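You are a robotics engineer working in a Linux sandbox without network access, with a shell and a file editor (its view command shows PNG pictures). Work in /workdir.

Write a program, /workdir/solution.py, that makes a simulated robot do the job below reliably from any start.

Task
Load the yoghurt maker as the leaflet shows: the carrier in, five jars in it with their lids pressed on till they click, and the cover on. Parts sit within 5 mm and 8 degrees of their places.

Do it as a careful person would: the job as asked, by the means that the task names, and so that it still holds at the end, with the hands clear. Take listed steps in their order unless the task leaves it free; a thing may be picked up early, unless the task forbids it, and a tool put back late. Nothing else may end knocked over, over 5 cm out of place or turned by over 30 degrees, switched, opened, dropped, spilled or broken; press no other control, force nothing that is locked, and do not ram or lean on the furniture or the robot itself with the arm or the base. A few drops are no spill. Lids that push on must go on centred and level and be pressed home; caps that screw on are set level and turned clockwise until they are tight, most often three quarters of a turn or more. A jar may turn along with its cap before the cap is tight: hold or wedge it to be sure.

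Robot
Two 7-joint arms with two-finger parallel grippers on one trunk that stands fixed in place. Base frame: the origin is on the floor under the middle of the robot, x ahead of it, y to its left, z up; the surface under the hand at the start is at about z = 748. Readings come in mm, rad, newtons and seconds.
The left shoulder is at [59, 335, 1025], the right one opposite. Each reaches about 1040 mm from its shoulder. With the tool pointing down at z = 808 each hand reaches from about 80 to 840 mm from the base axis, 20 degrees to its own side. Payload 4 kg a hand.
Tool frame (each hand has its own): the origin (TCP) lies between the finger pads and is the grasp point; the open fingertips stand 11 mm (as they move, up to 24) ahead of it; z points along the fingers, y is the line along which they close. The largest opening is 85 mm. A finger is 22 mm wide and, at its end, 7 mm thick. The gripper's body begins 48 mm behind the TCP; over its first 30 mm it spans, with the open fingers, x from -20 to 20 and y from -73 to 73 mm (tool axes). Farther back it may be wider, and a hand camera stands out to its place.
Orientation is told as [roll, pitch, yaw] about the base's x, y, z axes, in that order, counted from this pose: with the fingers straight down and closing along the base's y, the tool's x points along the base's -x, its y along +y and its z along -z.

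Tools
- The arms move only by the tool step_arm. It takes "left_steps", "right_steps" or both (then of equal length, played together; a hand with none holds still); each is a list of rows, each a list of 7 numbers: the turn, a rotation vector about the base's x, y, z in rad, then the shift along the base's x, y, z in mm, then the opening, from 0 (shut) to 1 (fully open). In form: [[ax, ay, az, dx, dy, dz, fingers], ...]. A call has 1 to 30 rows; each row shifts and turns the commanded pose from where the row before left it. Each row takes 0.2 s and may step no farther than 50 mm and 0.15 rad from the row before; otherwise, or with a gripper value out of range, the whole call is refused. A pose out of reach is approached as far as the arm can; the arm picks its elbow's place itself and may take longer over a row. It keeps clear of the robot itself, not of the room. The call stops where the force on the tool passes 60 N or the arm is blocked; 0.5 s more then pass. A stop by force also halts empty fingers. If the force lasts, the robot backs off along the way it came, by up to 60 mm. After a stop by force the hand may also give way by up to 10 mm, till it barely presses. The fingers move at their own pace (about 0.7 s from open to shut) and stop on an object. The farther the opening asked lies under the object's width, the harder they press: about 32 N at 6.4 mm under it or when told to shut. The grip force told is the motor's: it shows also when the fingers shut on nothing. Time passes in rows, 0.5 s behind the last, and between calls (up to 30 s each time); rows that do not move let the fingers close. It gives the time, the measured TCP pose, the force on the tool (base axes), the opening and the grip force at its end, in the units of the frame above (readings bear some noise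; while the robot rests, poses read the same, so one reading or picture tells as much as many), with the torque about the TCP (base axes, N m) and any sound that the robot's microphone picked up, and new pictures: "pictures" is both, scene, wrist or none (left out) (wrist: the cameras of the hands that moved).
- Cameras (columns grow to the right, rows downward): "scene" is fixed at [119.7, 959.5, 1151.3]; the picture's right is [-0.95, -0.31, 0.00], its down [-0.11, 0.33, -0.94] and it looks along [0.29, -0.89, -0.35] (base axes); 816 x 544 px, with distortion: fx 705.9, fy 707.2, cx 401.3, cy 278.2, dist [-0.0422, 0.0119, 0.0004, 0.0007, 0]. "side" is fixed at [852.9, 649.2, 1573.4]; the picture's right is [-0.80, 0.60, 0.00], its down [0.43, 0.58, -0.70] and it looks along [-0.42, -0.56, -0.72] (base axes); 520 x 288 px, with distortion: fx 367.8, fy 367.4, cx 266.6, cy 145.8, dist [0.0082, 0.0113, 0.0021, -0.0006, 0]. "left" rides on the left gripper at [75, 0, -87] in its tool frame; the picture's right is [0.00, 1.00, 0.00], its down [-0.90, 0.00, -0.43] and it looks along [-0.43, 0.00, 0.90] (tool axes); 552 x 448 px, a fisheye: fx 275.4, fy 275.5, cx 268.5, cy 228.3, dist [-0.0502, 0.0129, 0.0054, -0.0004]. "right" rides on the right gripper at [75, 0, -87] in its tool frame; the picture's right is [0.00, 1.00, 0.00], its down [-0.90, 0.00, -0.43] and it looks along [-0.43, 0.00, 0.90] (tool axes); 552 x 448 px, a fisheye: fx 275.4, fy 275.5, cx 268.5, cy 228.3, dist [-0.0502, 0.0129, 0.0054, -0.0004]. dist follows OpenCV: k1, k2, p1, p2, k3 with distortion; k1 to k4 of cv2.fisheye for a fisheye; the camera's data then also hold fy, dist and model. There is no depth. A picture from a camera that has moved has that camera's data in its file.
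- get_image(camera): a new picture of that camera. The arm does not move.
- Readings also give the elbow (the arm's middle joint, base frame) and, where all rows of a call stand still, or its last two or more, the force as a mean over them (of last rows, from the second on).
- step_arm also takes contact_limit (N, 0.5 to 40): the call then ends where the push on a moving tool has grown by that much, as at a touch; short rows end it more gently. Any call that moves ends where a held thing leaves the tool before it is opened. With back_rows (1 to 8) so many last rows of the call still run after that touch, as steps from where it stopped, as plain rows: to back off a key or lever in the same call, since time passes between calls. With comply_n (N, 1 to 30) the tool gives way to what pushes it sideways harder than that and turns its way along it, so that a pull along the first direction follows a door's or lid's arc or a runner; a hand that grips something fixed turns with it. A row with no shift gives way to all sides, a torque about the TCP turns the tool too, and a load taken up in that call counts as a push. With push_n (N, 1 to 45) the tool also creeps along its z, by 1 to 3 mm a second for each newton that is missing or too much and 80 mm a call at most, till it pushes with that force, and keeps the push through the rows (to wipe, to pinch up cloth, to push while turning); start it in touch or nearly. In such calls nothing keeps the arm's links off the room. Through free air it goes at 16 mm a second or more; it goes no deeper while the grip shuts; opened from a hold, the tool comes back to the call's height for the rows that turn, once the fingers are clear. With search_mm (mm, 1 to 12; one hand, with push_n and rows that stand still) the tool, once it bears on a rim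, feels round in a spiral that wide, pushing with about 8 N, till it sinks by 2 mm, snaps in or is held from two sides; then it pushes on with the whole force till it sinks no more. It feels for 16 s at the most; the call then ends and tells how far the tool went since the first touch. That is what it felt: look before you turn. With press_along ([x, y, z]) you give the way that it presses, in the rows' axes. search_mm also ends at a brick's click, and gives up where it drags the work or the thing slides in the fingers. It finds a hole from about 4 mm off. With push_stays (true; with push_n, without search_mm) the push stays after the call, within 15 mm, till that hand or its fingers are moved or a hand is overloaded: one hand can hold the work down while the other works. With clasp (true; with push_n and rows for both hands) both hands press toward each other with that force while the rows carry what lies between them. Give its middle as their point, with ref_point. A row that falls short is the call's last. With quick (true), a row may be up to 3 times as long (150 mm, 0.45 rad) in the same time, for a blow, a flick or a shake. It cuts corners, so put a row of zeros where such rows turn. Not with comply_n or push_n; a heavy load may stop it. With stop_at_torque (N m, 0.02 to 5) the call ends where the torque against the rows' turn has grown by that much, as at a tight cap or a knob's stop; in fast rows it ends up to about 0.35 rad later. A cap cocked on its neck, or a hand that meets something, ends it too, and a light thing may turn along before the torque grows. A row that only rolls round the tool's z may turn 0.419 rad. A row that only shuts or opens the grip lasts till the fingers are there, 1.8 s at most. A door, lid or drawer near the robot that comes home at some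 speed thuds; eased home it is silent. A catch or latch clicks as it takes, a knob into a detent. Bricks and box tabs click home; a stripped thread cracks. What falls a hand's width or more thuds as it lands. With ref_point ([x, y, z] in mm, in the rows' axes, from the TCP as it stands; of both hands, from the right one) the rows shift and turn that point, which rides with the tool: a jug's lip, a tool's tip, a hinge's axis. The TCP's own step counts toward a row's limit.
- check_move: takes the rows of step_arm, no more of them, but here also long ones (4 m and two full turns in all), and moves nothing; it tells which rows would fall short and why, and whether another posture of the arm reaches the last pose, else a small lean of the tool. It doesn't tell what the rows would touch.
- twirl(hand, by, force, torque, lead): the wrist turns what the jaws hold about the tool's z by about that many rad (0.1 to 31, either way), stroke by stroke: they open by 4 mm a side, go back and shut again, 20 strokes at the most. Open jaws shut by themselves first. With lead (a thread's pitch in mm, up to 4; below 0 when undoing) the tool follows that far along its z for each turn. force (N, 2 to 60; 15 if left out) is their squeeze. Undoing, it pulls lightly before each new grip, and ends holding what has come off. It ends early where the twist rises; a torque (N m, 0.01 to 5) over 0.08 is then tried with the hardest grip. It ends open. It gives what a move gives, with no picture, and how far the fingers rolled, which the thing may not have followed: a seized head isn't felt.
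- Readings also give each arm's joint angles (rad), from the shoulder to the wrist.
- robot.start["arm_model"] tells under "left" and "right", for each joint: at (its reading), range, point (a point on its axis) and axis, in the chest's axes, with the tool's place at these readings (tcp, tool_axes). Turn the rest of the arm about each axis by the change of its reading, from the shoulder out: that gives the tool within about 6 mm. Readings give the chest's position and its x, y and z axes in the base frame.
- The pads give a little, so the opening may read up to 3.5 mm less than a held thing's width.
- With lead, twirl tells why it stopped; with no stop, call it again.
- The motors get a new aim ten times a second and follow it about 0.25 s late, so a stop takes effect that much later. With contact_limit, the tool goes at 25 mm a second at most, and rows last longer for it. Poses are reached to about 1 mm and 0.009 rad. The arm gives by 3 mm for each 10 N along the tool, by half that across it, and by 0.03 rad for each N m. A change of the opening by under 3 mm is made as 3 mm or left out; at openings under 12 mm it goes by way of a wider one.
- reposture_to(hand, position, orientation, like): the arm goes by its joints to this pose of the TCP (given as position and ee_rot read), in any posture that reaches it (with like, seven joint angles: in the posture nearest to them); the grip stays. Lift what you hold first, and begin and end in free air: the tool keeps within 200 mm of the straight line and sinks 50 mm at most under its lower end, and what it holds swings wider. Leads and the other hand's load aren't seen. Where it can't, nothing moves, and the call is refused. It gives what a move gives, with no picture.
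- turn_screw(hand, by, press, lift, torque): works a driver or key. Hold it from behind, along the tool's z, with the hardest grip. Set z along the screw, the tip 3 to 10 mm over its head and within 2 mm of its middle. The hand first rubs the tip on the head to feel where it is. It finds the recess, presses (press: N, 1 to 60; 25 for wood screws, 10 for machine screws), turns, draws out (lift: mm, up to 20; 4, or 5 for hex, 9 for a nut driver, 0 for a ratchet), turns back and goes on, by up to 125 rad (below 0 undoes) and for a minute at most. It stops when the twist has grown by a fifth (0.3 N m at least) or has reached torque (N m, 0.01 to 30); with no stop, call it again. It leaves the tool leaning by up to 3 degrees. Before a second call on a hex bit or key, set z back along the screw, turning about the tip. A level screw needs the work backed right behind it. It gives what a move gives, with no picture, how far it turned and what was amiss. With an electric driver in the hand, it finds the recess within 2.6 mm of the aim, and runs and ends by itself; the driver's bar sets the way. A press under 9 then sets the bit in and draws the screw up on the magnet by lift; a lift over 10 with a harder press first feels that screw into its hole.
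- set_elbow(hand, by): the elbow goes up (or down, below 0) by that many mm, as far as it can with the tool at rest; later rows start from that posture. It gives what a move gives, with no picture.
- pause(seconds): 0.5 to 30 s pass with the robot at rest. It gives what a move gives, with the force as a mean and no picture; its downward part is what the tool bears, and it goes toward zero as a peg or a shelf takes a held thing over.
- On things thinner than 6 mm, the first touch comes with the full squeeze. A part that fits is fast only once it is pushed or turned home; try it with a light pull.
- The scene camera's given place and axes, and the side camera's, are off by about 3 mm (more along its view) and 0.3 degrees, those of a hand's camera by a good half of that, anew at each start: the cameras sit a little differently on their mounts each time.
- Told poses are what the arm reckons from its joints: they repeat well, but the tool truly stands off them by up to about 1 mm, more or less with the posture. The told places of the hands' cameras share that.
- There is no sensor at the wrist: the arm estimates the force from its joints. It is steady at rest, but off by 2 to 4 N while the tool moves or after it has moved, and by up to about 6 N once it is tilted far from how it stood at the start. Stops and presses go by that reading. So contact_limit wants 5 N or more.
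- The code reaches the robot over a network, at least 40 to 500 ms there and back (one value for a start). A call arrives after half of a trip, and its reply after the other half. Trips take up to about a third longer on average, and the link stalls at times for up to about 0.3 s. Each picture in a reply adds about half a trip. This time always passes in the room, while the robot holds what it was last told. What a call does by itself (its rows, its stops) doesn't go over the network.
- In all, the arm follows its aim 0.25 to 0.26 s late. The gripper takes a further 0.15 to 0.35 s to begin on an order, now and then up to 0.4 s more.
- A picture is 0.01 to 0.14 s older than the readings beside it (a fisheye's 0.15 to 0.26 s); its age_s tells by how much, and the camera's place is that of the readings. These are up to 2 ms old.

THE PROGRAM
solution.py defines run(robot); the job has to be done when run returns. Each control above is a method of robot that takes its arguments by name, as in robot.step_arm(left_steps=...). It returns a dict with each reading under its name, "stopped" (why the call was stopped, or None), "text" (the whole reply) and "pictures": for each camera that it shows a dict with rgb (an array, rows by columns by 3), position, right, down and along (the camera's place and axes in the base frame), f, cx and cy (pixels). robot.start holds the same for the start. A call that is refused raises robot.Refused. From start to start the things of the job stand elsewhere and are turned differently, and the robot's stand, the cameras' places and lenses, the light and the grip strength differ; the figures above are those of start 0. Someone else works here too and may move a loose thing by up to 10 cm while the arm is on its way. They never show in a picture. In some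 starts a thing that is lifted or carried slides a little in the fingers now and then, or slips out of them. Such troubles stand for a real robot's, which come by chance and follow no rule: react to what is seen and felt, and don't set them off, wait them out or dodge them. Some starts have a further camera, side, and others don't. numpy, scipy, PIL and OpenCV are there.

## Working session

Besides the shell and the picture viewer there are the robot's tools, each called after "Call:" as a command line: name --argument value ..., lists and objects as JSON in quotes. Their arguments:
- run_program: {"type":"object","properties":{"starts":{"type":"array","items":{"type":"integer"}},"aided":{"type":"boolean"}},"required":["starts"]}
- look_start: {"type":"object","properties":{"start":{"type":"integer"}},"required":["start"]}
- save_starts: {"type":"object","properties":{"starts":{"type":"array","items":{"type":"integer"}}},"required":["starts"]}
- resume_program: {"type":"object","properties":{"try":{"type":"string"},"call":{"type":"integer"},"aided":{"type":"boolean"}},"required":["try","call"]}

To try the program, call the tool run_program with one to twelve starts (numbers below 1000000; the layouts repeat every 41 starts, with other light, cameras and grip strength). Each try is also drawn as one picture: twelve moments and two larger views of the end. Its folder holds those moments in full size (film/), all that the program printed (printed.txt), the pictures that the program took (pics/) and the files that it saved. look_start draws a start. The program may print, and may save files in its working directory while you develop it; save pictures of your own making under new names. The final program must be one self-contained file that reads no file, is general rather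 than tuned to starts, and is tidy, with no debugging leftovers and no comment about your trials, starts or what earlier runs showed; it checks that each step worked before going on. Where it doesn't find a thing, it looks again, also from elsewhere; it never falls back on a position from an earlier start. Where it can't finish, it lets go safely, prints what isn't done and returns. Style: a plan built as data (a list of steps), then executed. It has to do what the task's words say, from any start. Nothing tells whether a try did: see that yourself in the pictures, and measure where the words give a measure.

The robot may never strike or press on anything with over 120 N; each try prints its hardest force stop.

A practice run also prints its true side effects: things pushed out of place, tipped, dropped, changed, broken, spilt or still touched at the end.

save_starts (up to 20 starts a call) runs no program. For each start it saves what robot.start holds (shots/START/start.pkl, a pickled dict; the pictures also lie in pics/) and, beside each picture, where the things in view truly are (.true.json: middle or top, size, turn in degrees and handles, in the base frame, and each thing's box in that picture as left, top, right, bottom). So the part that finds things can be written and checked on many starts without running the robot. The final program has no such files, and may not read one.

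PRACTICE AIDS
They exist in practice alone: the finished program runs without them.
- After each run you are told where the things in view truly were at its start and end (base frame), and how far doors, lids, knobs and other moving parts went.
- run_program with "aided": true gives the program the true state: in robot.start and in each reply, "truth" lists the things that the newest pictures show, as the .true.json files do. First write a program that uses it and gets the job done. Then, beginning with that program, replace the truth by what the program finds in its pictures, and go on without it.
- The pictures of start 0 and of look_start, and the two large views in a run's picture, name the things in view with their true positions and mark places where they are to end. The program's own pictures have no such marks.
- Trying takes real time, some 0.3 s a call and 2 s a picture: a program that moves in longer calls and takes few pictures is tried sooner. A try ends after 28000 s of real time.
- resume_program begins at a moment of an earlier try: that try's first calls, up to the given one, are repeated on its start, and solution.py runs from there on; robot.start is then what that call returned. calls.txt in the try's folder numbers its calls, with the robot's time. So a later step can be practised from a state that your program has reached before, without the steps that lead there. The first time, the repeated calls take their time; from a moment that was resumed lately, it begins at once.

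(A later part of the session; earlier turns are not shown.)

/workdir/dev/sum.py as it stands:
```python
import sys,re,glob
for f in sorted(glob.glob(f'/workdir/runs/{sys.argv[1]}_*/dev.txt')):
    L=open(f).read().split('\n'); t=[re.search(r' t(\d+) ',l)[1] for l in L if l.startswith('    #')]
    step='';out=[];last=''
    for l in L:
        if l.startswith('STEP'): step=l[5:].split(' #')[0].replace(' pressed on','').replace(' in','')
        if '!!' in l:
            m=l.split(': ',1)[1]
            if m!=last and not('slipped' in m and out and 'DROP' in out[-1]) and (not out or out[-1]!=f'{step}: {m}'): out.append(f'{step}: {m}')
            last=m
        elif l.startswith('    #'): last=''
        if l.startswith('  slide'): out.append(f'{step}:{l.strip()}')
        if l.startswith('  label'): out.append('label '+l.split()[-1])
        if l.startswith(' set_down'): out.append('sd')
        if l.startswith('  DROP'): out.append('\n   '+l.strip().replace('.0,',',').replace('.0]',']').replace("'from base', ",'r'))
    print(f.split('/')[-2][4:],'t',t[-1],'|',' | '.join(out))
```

Call:
run_program --starts '[80,115,82,83,84,85,86,87,88,89]' --aided true

```text
start 80: the program ran to its end; ended at 942 s after 468 calls; force stops 0; side effects: none; picture: runs/017_start80/film.png
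truly, at the start (base frame, mm): yoghurt maker base middle [544.0, 5.0, 789.0], turned -90.0 degrees; jar carrier middle [545.0, -262.0, 785.0], turned 173.0 degrees; yoghurt jar middle [337.0, 488.0, 774.0], turned 5.0 degrees; yoghurt jar middle [329.0, 329.0, 794.0], turned -54.0 degrees; yoghurt jar middle [373.0, 212.0, 794.0], turned -90.0 degrees; yoghurt jar middle [373.0, 129.0, 794.0], turned -90.0 degrees; yoghurt jar middle [330.0, 39.0, 794.0], turned 15.0 degrees; maker cover middle [546.0, 270.0, 801.0], turned -90.0 degrees; yoghurt lid middle [372.0, -36.0, 767.0], turned -90.0 degrees; yoghurt lid middle [329.0, -208.0, 767.0], turned 84.0 degrees; yoghurt lid middle [408.0, -474.0, 755.0], turned 93.0 degrees; yoghurt lid middle [371.0, -285.0, 767.0], turned -90.0 degrees; yoghurt lid middle [323.0, -372.0, 767.0], turned 72.0 degrees; bamboo board middle [494.0, 5.0, 754.0], turned -90.0 degrees; yoghurt maker leaflet middle [799.0, -17.0, 881.0], turned -89.0 degrees
truly, at the end (base frame, mm): yoghurt maker base middle [544.0, 5.0, 789.0], turned -90.0 degrees; jar carrier middle [545.0, 7.0, 827.0], turned -162.0 degrees; yoghurt jar middle [483.0, 9.0, 816.0], turned -86.0 degrees; yoghurt jar middle [527.0, -52.0, 816.0], turned 90.0 degrees; yoghurt jar middle [596.0, -28.0, 816.0], turned -43.0 degrees; yoghurt jar middle [597.0, 43.0, 816.0], turned -114.0 degrees; yoghurt jar middle [528.0, 67.0, 816.0], turned 15.0 degrees; maker cover middle [544.0, 6.0, 851.0], turned -117.0 degrees; yoghurt lid middle [597.0, 43.0, 848.0], turned -114.0 degrees; yoghurt lid middle [528.0, 68.0, 849.0], turned 12.0 degrees; yoghurt lid middle [596.0, -28.0, 848.0], turned -119.0 degrees; yoghurt lid middle [527.0, -52.0, 849.0], turned -6.0 degrees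; yoghurt lid middle [483.0, 9.0, 849.0], turned 96.0 degrees

start 115: the program ran to its end; ended at 868 s after 427 calls; force stops 0; side effects: none; picture: runs/017_start115/film.png
truly, at the start (base frame, mm): yoghurt maker base middle [599.0, 64.0, 789.0], turned -89.0 degrees; jar carrier middle [607.0, -191.0, 785.0], turned -89.0 degrees; yoghurt jar middle [451.0, 547.0, 775.0], turned 174.0 degrees; yoghurt jar middle [381.0, 341.0, 794.0], turned 164.0 degrees; yoghurt jar middle [425.0, 268.0, 794.0], turned -89.0 degrees; yoghurt jar middle [426.0, 185.0, 794.0], turned -89.0 degrees; yoghurt jar middle [427.0, 102.0, 794.0], turned -89.0 degrees; maker cover middle [597.0, 329.0, 801.0], turned -89.0 degrees; yoghurt lid middle [411.0, 28.0, 767.0], turned -10.0 degrees; yoghurt lid middle [429.0, -63.0, 767.0], turned -89.0 degrees; yoghurt lid middle [430.0, -146.0, 767.0], turned -89.0 degrees; yoghurt lid middle [404.0, -301.0, 767.0], turned -34.0 degrees; yoghurt lid middle [507.0, -338.0, 767.0], turned 98.0 degrees; bamboo board middle [549.0, 63.0, 754.0], turned -89.0 degrees
truly, at the end (base frame, mm): yoghurt maker base middle [600.0, 64.0, 789.0], turned -89.0 degrees; jar carrier middle [600.0, 65.0, 827.0], turned -89.0 degrees; yoghurt jar middle [538.0, 64.0, 816.0], turned 65.0 degrees; yoghurt jar middle [581.0, 124.0, 816.0], turned 135.0 degrees; yoghurt jar middle [582.0, 4.0, 816.0], turned -137.0 degrees; yoghurt jar middle [649.0, 103.0, 816.0], turned 19.0 degrees; yoghurt jar middle [651.0, 30.0, 816.0], turned -40.0 degrees; maker cover middle [600.0, 64.0, 851.0], turned -113.0 degrees; yoghurt lid middle [582.0, 123.0, 849.0], turned 16.0 degrees; yoghurt lid middle [582.0, 4.0, 848.0], turned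 -112.0 degrees; yoghurt lid middle [651.0, 30.0, 848.0], turned -76.0 degrees; yoghurt lid middle [538.0, 64.0, 848.0], turned 122.0 degrees; yoghurt lid middle [649.0, 103.0, 848.0], turned 99.0 degrees
cover on: it slipped out of the fingers

start 82: the program ran to its end; ended at 897 s after 485 calls; force stops 0; side effects: none; picture: runs/017_start82/film.png
truly, at the start (base frame, mm): yoghurt maker base middle [547.0, 69.0, 789.0], turned -89.0 degrees; jar carrier middle [556.0, -185.0, 785.0], turned -89.0 degrees; yoghurt jar middle [326.0, 375.0, 794.0], turned -3.0 degrees; yoghurt jar middle [372.0, 288.0, 794.0], turned -12.0 degrees; yoghurt jar middle [374.0, 515.0, 787.0], turned 178.0 degrees; yoghurt jar middle [373.0, 190.0, 794.0], turned -89.0 degrees; yoghurt jar middle [375.0, 107.0, 794.0], turned -89.0 degrees; maker cover middle [543.0, 334.0, 801.0], turned -89.0 degrees; yoghurt lid middle [376.0, 25.0, 767.0], turned -89.0 degrees; yoghurt lid middle [331.0, -51.0, 767.0], turned 92.0 degrees; yoghurt lid middle [342.0, -138.0, 767.0], turned -1.0 degrees; yoghurt lid middle [379.0, -224.0, 767.0], turned -89.0 degrees; yoghurt lid middle [346.0, -370.0, 762.0], turned 38.0 degrees; bamboo board middle [497.0, 69.0, 754.0], turned -89.0 degrees
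truly, at the end (base frame, mm): yoghurt maker base middle [547.0, 69.0, 789.0], turned -89.0 degrees; jar carrier middle [548.0, 69.0, 827.0], turned -88.0 degrees; yoghurt jar middle [527.0, 128.0, 816.0], turned -163.0 degrees; yoghurt jar middle [530.0, 8.0, 816.0], turned 161.0 degrees; yoghurt jar middle [486.0, 68.0, 816.0], turned 41.0 degrees; yoghurt jar middle [598.0, 107.0, 816.0], turned -121.0 degrees; yoghurt jar middle [601.0, 35.0, 816.0], turned -25.0 degrees; maker cover middle [547.0, 70.0, 851.0], turned -124.0 degrees; yoghurt lid middle [531.0, 8.0, 849.0], turned -37.0 degrees; yoghurt lid middle [526.0, 128.0, 849.0], turned 25.0 degrees; yoghurt lid middle [601.0, 35.0, 848.0], turned -57.0 degrees; yoghurt lid middle [598.0, 107.0, 848.0], turned -50.0 degrees; yoghurt lid middle [486.0, 68.0, 848.0], turned 58.0 degrees
jar 5 in: it slipped out of the fingers

start 83: the program ran to its end; ended at 826 s after 401 calls; force stops 0; side effects: none; picture: runs/017_start83/film.png
truly, at the start (base frame, mm): yoghurt maker base middle [639.0, 98.0, 789.0], turned -92.0 degrees; jar carrier middle [658.0, -185.0, 785.0], turned 87.0 degrees; yoghurt jar middle [492.0, 553.0, 787.0], turned 67.0 degrees; yoghurt jar middle [475.0, 392.0, 794.0], turned -92.0 degrees; yoghurt jar middle [473.0, 309.0, 794.0], turned -92.0 degrees; yoghurt jar middle [471.0, 226.0, 794.0], turned -92.0 degrees; yoghurt jar middle [468.0, 143.0, 794.0], turned -92.0 degrees; maker cover middle [646.0, 363.0, 801.0], turned -92.0 degrees; yoghurt lid middle [466.0, 61.0, 767.0], turned -92.0 degrees; yoghurt lid middle [464.0, -22.0, 767.0], turned -92.0 degrees; yoghurt lid middle [461.0, -105.0, 767.0], turned -92.0 degrees; yoghurt lid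 middle [435.0, -198.0, 767.0], turned -48.0 degrees; yoghurt lid middle [479.0, -297.0, 767.0], turned 75.0 degrees; bamboo board middle [589.0, 100.0, 754.0], turned -92.0 degrees
truly, at the end (base frame, mm): yoghurt maker base middle [639.0, 98.0, 789.0], turned -92.0 degrees; jar carrier middle [640.0, 98.0, 827.0], turned 125.0 degrees; yoghurt jar middle [578.0, 101.0, 816.0], turned 119.0 degrees; yoghurt jar middle [689.0, 61.0, 816.0], turned -117.0 degrees; yoghurt jar middle [619.0, 39.0, 816.0], turned -93.0 degrees; yoghurt jar middle [623.0, 157.0, 816.0], turned -98.0 degrees; yoghurt jar middle [692.0, 134.0, 816.0], turned 4.0 degrees; maker cover middle [640.0, 99.0, 851.0], turned -119.0 degrees; yoghurt lid middle [619.0, 38.0, 849.0], turned -80.0 degrees; yoghurt lid middle [623.0, 157.0, 848.0], turned -92.0 degrees; yoghurt lid middle [689.0, 61.0, 848.0], turned -92.0 degrees; yoghurt lid middle [692.0, 134.0, 848.0], turned 47.0 degrees; yoghurt lid middle [578.0, 101.0, 848.0], turned 110.0 degrees
jar 3 in: the jar is not where it was

start 84: the program ran to its end; ended at 700 s after 378 calls; force stops 0; side effects: none; picture: runs/017_start84/film.png
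truly, at the start (base frame, mm): yoghurt maker base middle [606.0, 44.0, 789.0], turned -90.0 degrees; jar carrier middle [600.0, -327.0, 785.0], turned 104.0 degrees; yoghurt jar middle [465.0, 498.0, 782.0], turned 17.0 degrees; yoghurt jar middle [419.0, 338.0, 794.0], turned -11.0 degrees; yoghurt jar middle [435.0, 251.0, 794.0], turned -90.0 degrees; yoghurt jar middle [435.0, 168.0, 794.0], turned -90.0 degrees; yoghurt jar middle [405.0, 83.0, 794.0], turned 88.0 degrees; maker cover middle [608.0, 309.0, 801.0], turned -90.0 degrees; yoghurt lid middle [488.0, -134.0, 767.0], turned 53.0 degrees; yoghurt lid middle [634.0, -152.0, 767.0], turned 159.0 degrees; yoghurt lid middle [400.0, -162.0, 767.0], turned -164.0 degrees; yoghurt lid middle [394.0, -251.0, 767.0], turned 179.0 degrees; yoghurt lid middle [414.0, -423.0, 755.0], turned -3.0 degrees; bamboo board middle [556.0, 44.0, 754.0], turned -90.0 degrees; yoghurt maker leaflet middle [872.0, -15.0, 881.0], turned -94.0 degrees
truly, at the end (base frame, mm): yoghurt maker base middle [606.0, 44.0, 789.0], turned -90.0 degrees; jar carrier middle [608.0, 45.0, 827.0], turned 128.0 degrees; yoghurt jar middle [544.0, 44.0, 816.0], turned 43.0 degrees; yoghurt jar middle [587.0, 103.0, 816.0], turned -9.0 degrees; yoghurt jar middle [592.0, -15.0, 816.0], turned -88.0 degrees; yoghurt jar middle [658.0, 84.0, 816.0], turned -65.0 degrees; yoghurt jar middle [660.0, 12.0, 816.0], turned 54.0 degrees; maker cover middle [606.0, 45.0, 851.0], turned -123.0 degrees; yoghurt lid middle [592.0, -15.0, 848.0], turned 43.0 degrees; yoghurt lid middle [658.0, 84.0, 848.0], turned 149.0 degrees; yoghurt lid middle [660.0, 12.0, 848.0], turned 174.0 degrees; yoghurt lid middle [587.0, 103.0, 848.0], turned -117.0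 degrees; yoghurt lid middle [544.0, 44.0, 848.0], turned 167.0 degrees
jar 5 in: something is in the way of the jar

start 85: the program ran to its end; ended at 1085 s after 505 calls; force stops 0; side effects: none; picture: runs/017_start85/film.png
truly, at the start (base frame, mm): yoghurt maker base middle [670.0, 11.0, 789.0], turned 89.0 degrees; jar carrier middle [645.0, -215.0, 785.0], turned -90.0 degrees; yoghurt jar middle [494.0, 502.0, 782.0], turned 64.0 degrees; yoghurt jar middle [429.0, 355.0, 794.0], turned 35.0 degrees; yoghurt jar middle [520.0, 367.0, 794.0], turned 98.0 degrees; yoghurt jar middle [443.0, 170.0, 794.0], turned -173.0 degrees; yoghurt jar middle [664.0, 211.0, 794.0], turned 7.0 degrees; maker cover middle [683.0, 382.0, 801.0], turned -4.0 degrees; yoghurt lid middle [483.0, 254.0, 767.0], turned 13.0 degrees; yoghurt lid middle [468.0, -85.0, 767.0], turned -90.0 degrees; yoghurt lid middle [567.0, -388.0, 765.0], turned -167.0 degrees; yoghurt lid middle [436.0, -415.0, 755.0], turned 175.0 degrees; yoghurt lid middle [459.0, -279.0, 767.0], turned -150.0 degrees; bamboo board middle [590.0, 40.0, 754.0], turned -90.0 degrees
truly, at the end (base frame, mm): yoghurt maker base middle [670.0, 11.0, 789.0], turned 89.0 degrees; jar carrier middle [670.0, 11.0, 827.0], turned -55.0 degrees; yoghurt jar middle [618.0, -23.0, 816.0], turned -82.0 degrees; yoghurt jar middle [619.0, 48.0, 816.0], turned 166.0 degrees; yoghurt jar middle [688.0, -47.0, 816.0], turned 145.0 degrees; yoghurt jar middle [691.0, 68.0, 816.0], turned 78.0 degrees; yoghurt jar middle [732.0, 10.0, 816.0], turned 7.0 degrees; maker cover middle [670.0, 10.0, 851.0], turned -33.0 degrees; yoghurt lid middle [732.0, 10.0, 848.0], turned 12.0 degrees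; yoghurt lid middle [688.0, -47.0, 848.0], turned 17.0 degrees; yoghurt lid middle [618.0, -23.0, 848.0], turned 165.0 degrees; yoghurt lid middle [619.0, 48.0, 848.0], turned -65.0 degrees; yoghurt lid middle [691.0, 68.0, 848.0], turned -115.0 degrees
jar 4 in: it slipped out of the fingers

start 86: the program ran to its end; ended at 656 s after 367 calls; force stops 0; side effects: none; picture: runs/017_start86/film.png
truly, at the start (base frame, mm): yoghurt maker base middle [692.0, 66.0, 789.0], turned -88.0 degrees; jar carrier middle [695.0, -236.0, 785.0], turned 95.0 degrees; yoghurt jar middle [478.0, 469.0, 794.0], turned 67.0 degrees; yoghurt jar middle [564.0, 516.0, 782.0], turned -54.0 degrees; yoghurt jar middle [514.0, 267.0, 794.0], turned -88.0 degrees; yoghurt jar middle [474.0, 345.0, 794.0], turned 123.0 degrees; yoghurt jar middle [519.0, 101.0, 794.0], turned -88.0 degrees; maker cover middle [684.0, 331.0, 801.0], turned -88.0 degrees; yoghurt lid middle [522.0, 19.0, 767.0], turned -88.0 degrees; yoghurt lid middle [524.0, -64.0, 767.0], turned -88.0 degrees; yoghurt lid middle [527.0, -147.0, 767.0], turned -88.0 degrees; yoghurt lid middle [529.0, -230.0, 767.0], turned -88.0 degrees; yoghurt lid middle [520.0, -345.0, 767.0], turned -178.0 degrees; bamboo board middle [642.0, 65.0, 754.0], turned -88.0 degrees
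truly, at the end (base frame, mm): yoghurt maker base middle [692.0, 66.0, 789.0], turned -88.0 degrees; jar carrier middle [693.0, 66.0, 827.0], turned 128.0 degrees; yoghurt jar middle [743.0, 104.0, 816.0], turned 22.0 degrees; yoghurt jar middle [630.0, 63.0, 816.0], turned -52.0 degrees; yoghurt jar middle [678.0, 5.0, 816.0], turned -73.0 degrees; yoghurt jar middle [673.0, 123.0, 816.0], turned 18.0 degrees; yoghurt jar middle [743.0, 31.0, 816.0], turned -97.0 degrees; maker cover middle [692.0, 67.0, 851.0], turned -109.0 degrees; yoghurt lid middle [630.0, 63.0, 848.0], turned -73.0 degrees; yoghurt lid middle [673.0, 123.0, 848.0], turned -97.0 degrees; yoghurt lid middle [678.0, 5.0, 848.0], turned -85.0 degrees; yoghurt lid middle [743.0, 31.0, 848.0], turned -110.0 degrees; yoghurt lid middle [743.0, 104.0, 848.0], turned -176.0 degrees

start 87: the program ran to its end; ended at 963 s after 431 calls; force stops 0; side effects: none; picture: runs/017_start87/film.png
truly, at the start (base frame, mm): yoghurt maker base middle [597.0, -11.0, 789.0], turned -90.0 degrees; jar carrier middle [600.0, -266.0, 785.0], turned -90.0 degrees; yoghurt jar middle [441.0, 454.0, 782.0], turned -49.0 degrees; yoghurt jar middle [427.0, 279.0, 794.0], turned -90.0 degrees; yoghurt jar middle [434.0, 200.0, 794.0], turned 115.0 degrees; yoghurt jar middle [426.0, 113.0, 794.0], turned -90.0 degrees; yoghurt jar middle [444.0, 39.0, 794.0], turned -90.0 degrees; maker cover middle [599.0, 254.0, 801.0], turned -90.0 degrees; yoghurt lid middle [378.0, -51.0, 767.0], turned 75.0 degrees; yoghurt lid middle [424.0, -135.0, 767.0], turned -90.0 degrees; yoghurt lid middle [424.0, -218.0, 767.0], turned -90.0 degrees; yoghurt lid middle [381.0, -317.0, 767.0], turned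 84.0 degrees; yoghurt lid middle [461.0, -446.0, 763.0], turned -117.0 degrees; bamboo board middle [547.0, -11.0, 754.0], turned -90.0 degrees
truly, at the end (base frame, mm): yoghurt maker base middle [597.0, -11.0, 789.0], turned -90.0 degrees; jar carrier middle [595.0, -12.0, 827.0], turned -91.0 degrees; yoghurt jar middle [646.0, -48.0, 816.0], turned -72.0 degrees; yoghurt jar middle [532.0, -12.0, 816.0], turned -114.0 degrees; yoghurt jar middle [646.0, 23.0, 816.0], turned 90.0 degrees; yoghurt jar middle [576.0, -69.0, 816.0], turned -103.0 degrees; yoghurt jar middle [577.0, 49.0, 816.0], turned -138.0 degrees; maker cover middle [596.0, -11.0, 851.0], turned -115.0 degrees; yoghurt lid middle [577.0, 49.0, 848.0], turned 52.0 degrees; yoghurt lid middle [646.0, -48.0, 848.0], turned -108.0 degrees; yoghurt lid middle [646.0, 23.0, 848.0], turned -43.0 degrees; yoghurt lid middle [576.0, -69.0, 848.0], turned 136.0 degrees; yoghurt lid middle [532.0, -12.0, 848.0], turned 35.0 degrees
lid 3 pressed on: the lid is not where it was

start 88: the program ran to its end; ended at 891 s after 462 calls; force stops 0; side effects: none; picture: runs/017_start88/film.png
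truly, at the start (base frame, mm): yoghurt maker base middle [643.0, 118.0, 789.0], turned -89.0 degrees; jar carrier middle [636.0, -136.0, 785.0], turned -171.0 degrees; yoghurt jar middle [556.0, 592.0, 774.0], turned -174.0 degrees; yoghurt jar middle [474.0, 520.0, 794.0], turned 78.0 degrees; yoghurt jar middle [469.0, 323.0, 794.0], turned -89.0 degrees; yoghurt jar middle [422.0, 430.0, 794.0], turned -15.0 degrees; yoghurt jar middle [440.0, 163.0, 794.0], turned -157.0 degrees; maker cover middle [640.0, 383.0, 801.0], turned -89.0 degrees; yoghurt lid middle [471.0, 75.0, 767.0], turned -89.0 degrees; yoghurt lid middle [431.0, -7.0, 767.0], turned -137.0 degrees; yoghurt lid middle [473.0, -91.0, 767.0], turned -89.0 degrees; yoghurt lid middle [464.0, -215.0, 767.0], turned -105.0 degrees; yoghurt lid middle [454.0, -335.0, 755.0], turned 51.0 degrees; bamboo board middle [593.0, 118.0, 754.0], turned -89.0 degrees
truly, at the end (base frame, mm): yoghurt maker base middle [643.0, 118.0, 789.0], turned -89.0 degrees; jar carrier middle [644.0, 119.0, 827.0], turned -161.0 degrees; yoghurt jar middle [583.0, 118.0, 816.0], turned 103.0 degrees; yoghurt jar middle [695.0, 83.0, 816.0], turned -4.0 degrees; yoghurt jar middle [626.0, 60.0, 816.0], turned -125.0 degrees; yoghurt jar middle [624.0, 178.0, 816.0], turned -145.0 degrees; yoghurt jar middle [694.0, 155.0, 816.0], turned -35.0 degrees; maker cover middle [643.0, 119.0, 851.0], turned -113.0 degrees; yoghurt lid middle [626.0, 60.0, 848.0], turned -88.0 degrees; yoghurt lid middle [624.0, 178.0, 848.0], turned -171.0 degrees; yoghurt lid middle [695.0, 83.0, 848.0], turned -77.0 degrees; yoghurt lid middle [694.0, 155.0, 848.0], turned -128.0 degrees; yoghurt lid middle [583.0, 118.0, 848.0], turned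 106.0 degrees
lid 5 pressed on: the lid is not where it was

start 89: the program ran to its end; ended at 800 s after 406 calls; force stops 0; side effects: none; picture: runs/017_start89/film.png
truly, at the start (base frame, mm): yoghurt maker base middle [631.0, -7.0, 789.0], turned -90.0 degrees; jar carrier middle [636.0, -346.0, 785.0], turned 65.0 degrees; yoghurt jar middle [432.0, 399.0, 794.0], turned -18.0 degrees; yoghurt jar middle [416.0, 306.0, 794.0], turned 156.0 degrees; yoghurt jar middle [733.0, 153.0, 794.0], turned -56.0 degrees; yoghurt jar middle [432.0, 124.0, 794.0], turned 17.0 degrees; yoghurt jar middle [608.0, 154.0, 794.0], turned -147.0 degrees; maker cover middle [619.0, 320.0, 801.0], turned -4.0 degrees; yoghurt lid middle [467.0, 9.0, 767.0], turned -73.0 degrees; yoghurt lid middle [459.0, -132.0, 767.0], turned -90.0 degrees; yoghurt lid middle [459.0, -215.0, 767.0], turned -90.0 degrees; yoghurt lid middle [459.0, -298.0, 767.0], turned -90.0 degrees; yoghurt lid middle [446.0, -469.0, 755.0], turned -52.0 degrees; bamboo board middle [581.0, -7.0, 754.0], turned -90.0 degrees
truly, at the end (base frame, mm): yoghurt maker base middle [631.0, -7.0, 789.0], turned -90.0 degrees; jar carrier middle [631.0, -7.0, 827.0], turned 126.0 degrees; yoghurt jar middle [681.0, -44.0, 816.0], turned -18.0 degrees; yoghurt jar middle [568.0, -6.0, 816.0], turned 73.0 degrees; yoghurt jar middle [613.0, 51.0, 816.0], turned -103.0 degrees; yoghurt jar middle [681.0, 30.0, 816.0], turned 5.0 degrees; yoghurt jar middle [613.0, -66.0, 816.0], turned -146.0 degrees; maker cover middle [631.0, -7.0, 851.0], turned -42.0 degrees; yoghurt lid middle [681.0, -44.0, 848.0], turned -50.0 degrees; yoghurt lid middle [613.0, -66.0, 848.0], turned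 -6.0 degrees; yoghurt lid middle [681.0, 30.0, 848.0], turned -66.0 degrees; yoghurt lid middle [613.0, 51.0, 848.0], turned -53.0 degrees; yoghurt lid middle [568.0, -6.0, 848.0], turned -76.0 degrees
lid 5 pressed on: the lid is not where it was
```

```bash
cd /workdir && ls && wc -l dev/p*.py && python3 dev/sum.py 017 && cat dev/build.sh
```

```text
dev
pics
runs
shots
solution.py
st.py
start0
tr.py
v
  252 dev/p1_geom.py
  425 dev/p2_vision.py
  180 dev/p3_motion.py
  447 dev/p4_task.py
   18 dev/prof.py
 1322 total
start115 t 868 | label 0.0 | sd | sd | cover on: it slipped out of the fingers
start80 t 942 | label 0.0 | sd | sd | sd | sd | sd | cover on:slide 11.9
start82 t 897 | label 3.0 | sd | jar 5: it slipped out of the fingers | sd | sd | sd
start83 t 826 | label 1.0 | jar 3: the jar is not where it was | sd
start84 t 700 | label 2.0 | jar 5: something is in the way of the jar
start85 t 1085 | label 0.0 | jar 4: it slipped out of the fingers | sd | sd | sd | sd | cover on:slide 8.7
start86 t 656 | label 1.0 | sd
start87 t 963 | label 0.0 | lid 3: the lid is not where it was | sd | sd
start88 t 890 | label 0.0 | sd | sd | sd | lid 5: the lid is not where it was
start89 t 800 | label 0.0 | sd | lid 5: the lid is not where it was
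cd /workdir; cat dev/p1_geom.py dev/p2_vision.py dev/p3_motion.py dev/p4_task.py "$@" > solution.py; python3 -m pyflakes solution.py 2>/dev/null; python3 -c "import ast;ast.parse(open('solution.py').read())"; wc -l solution.py
```

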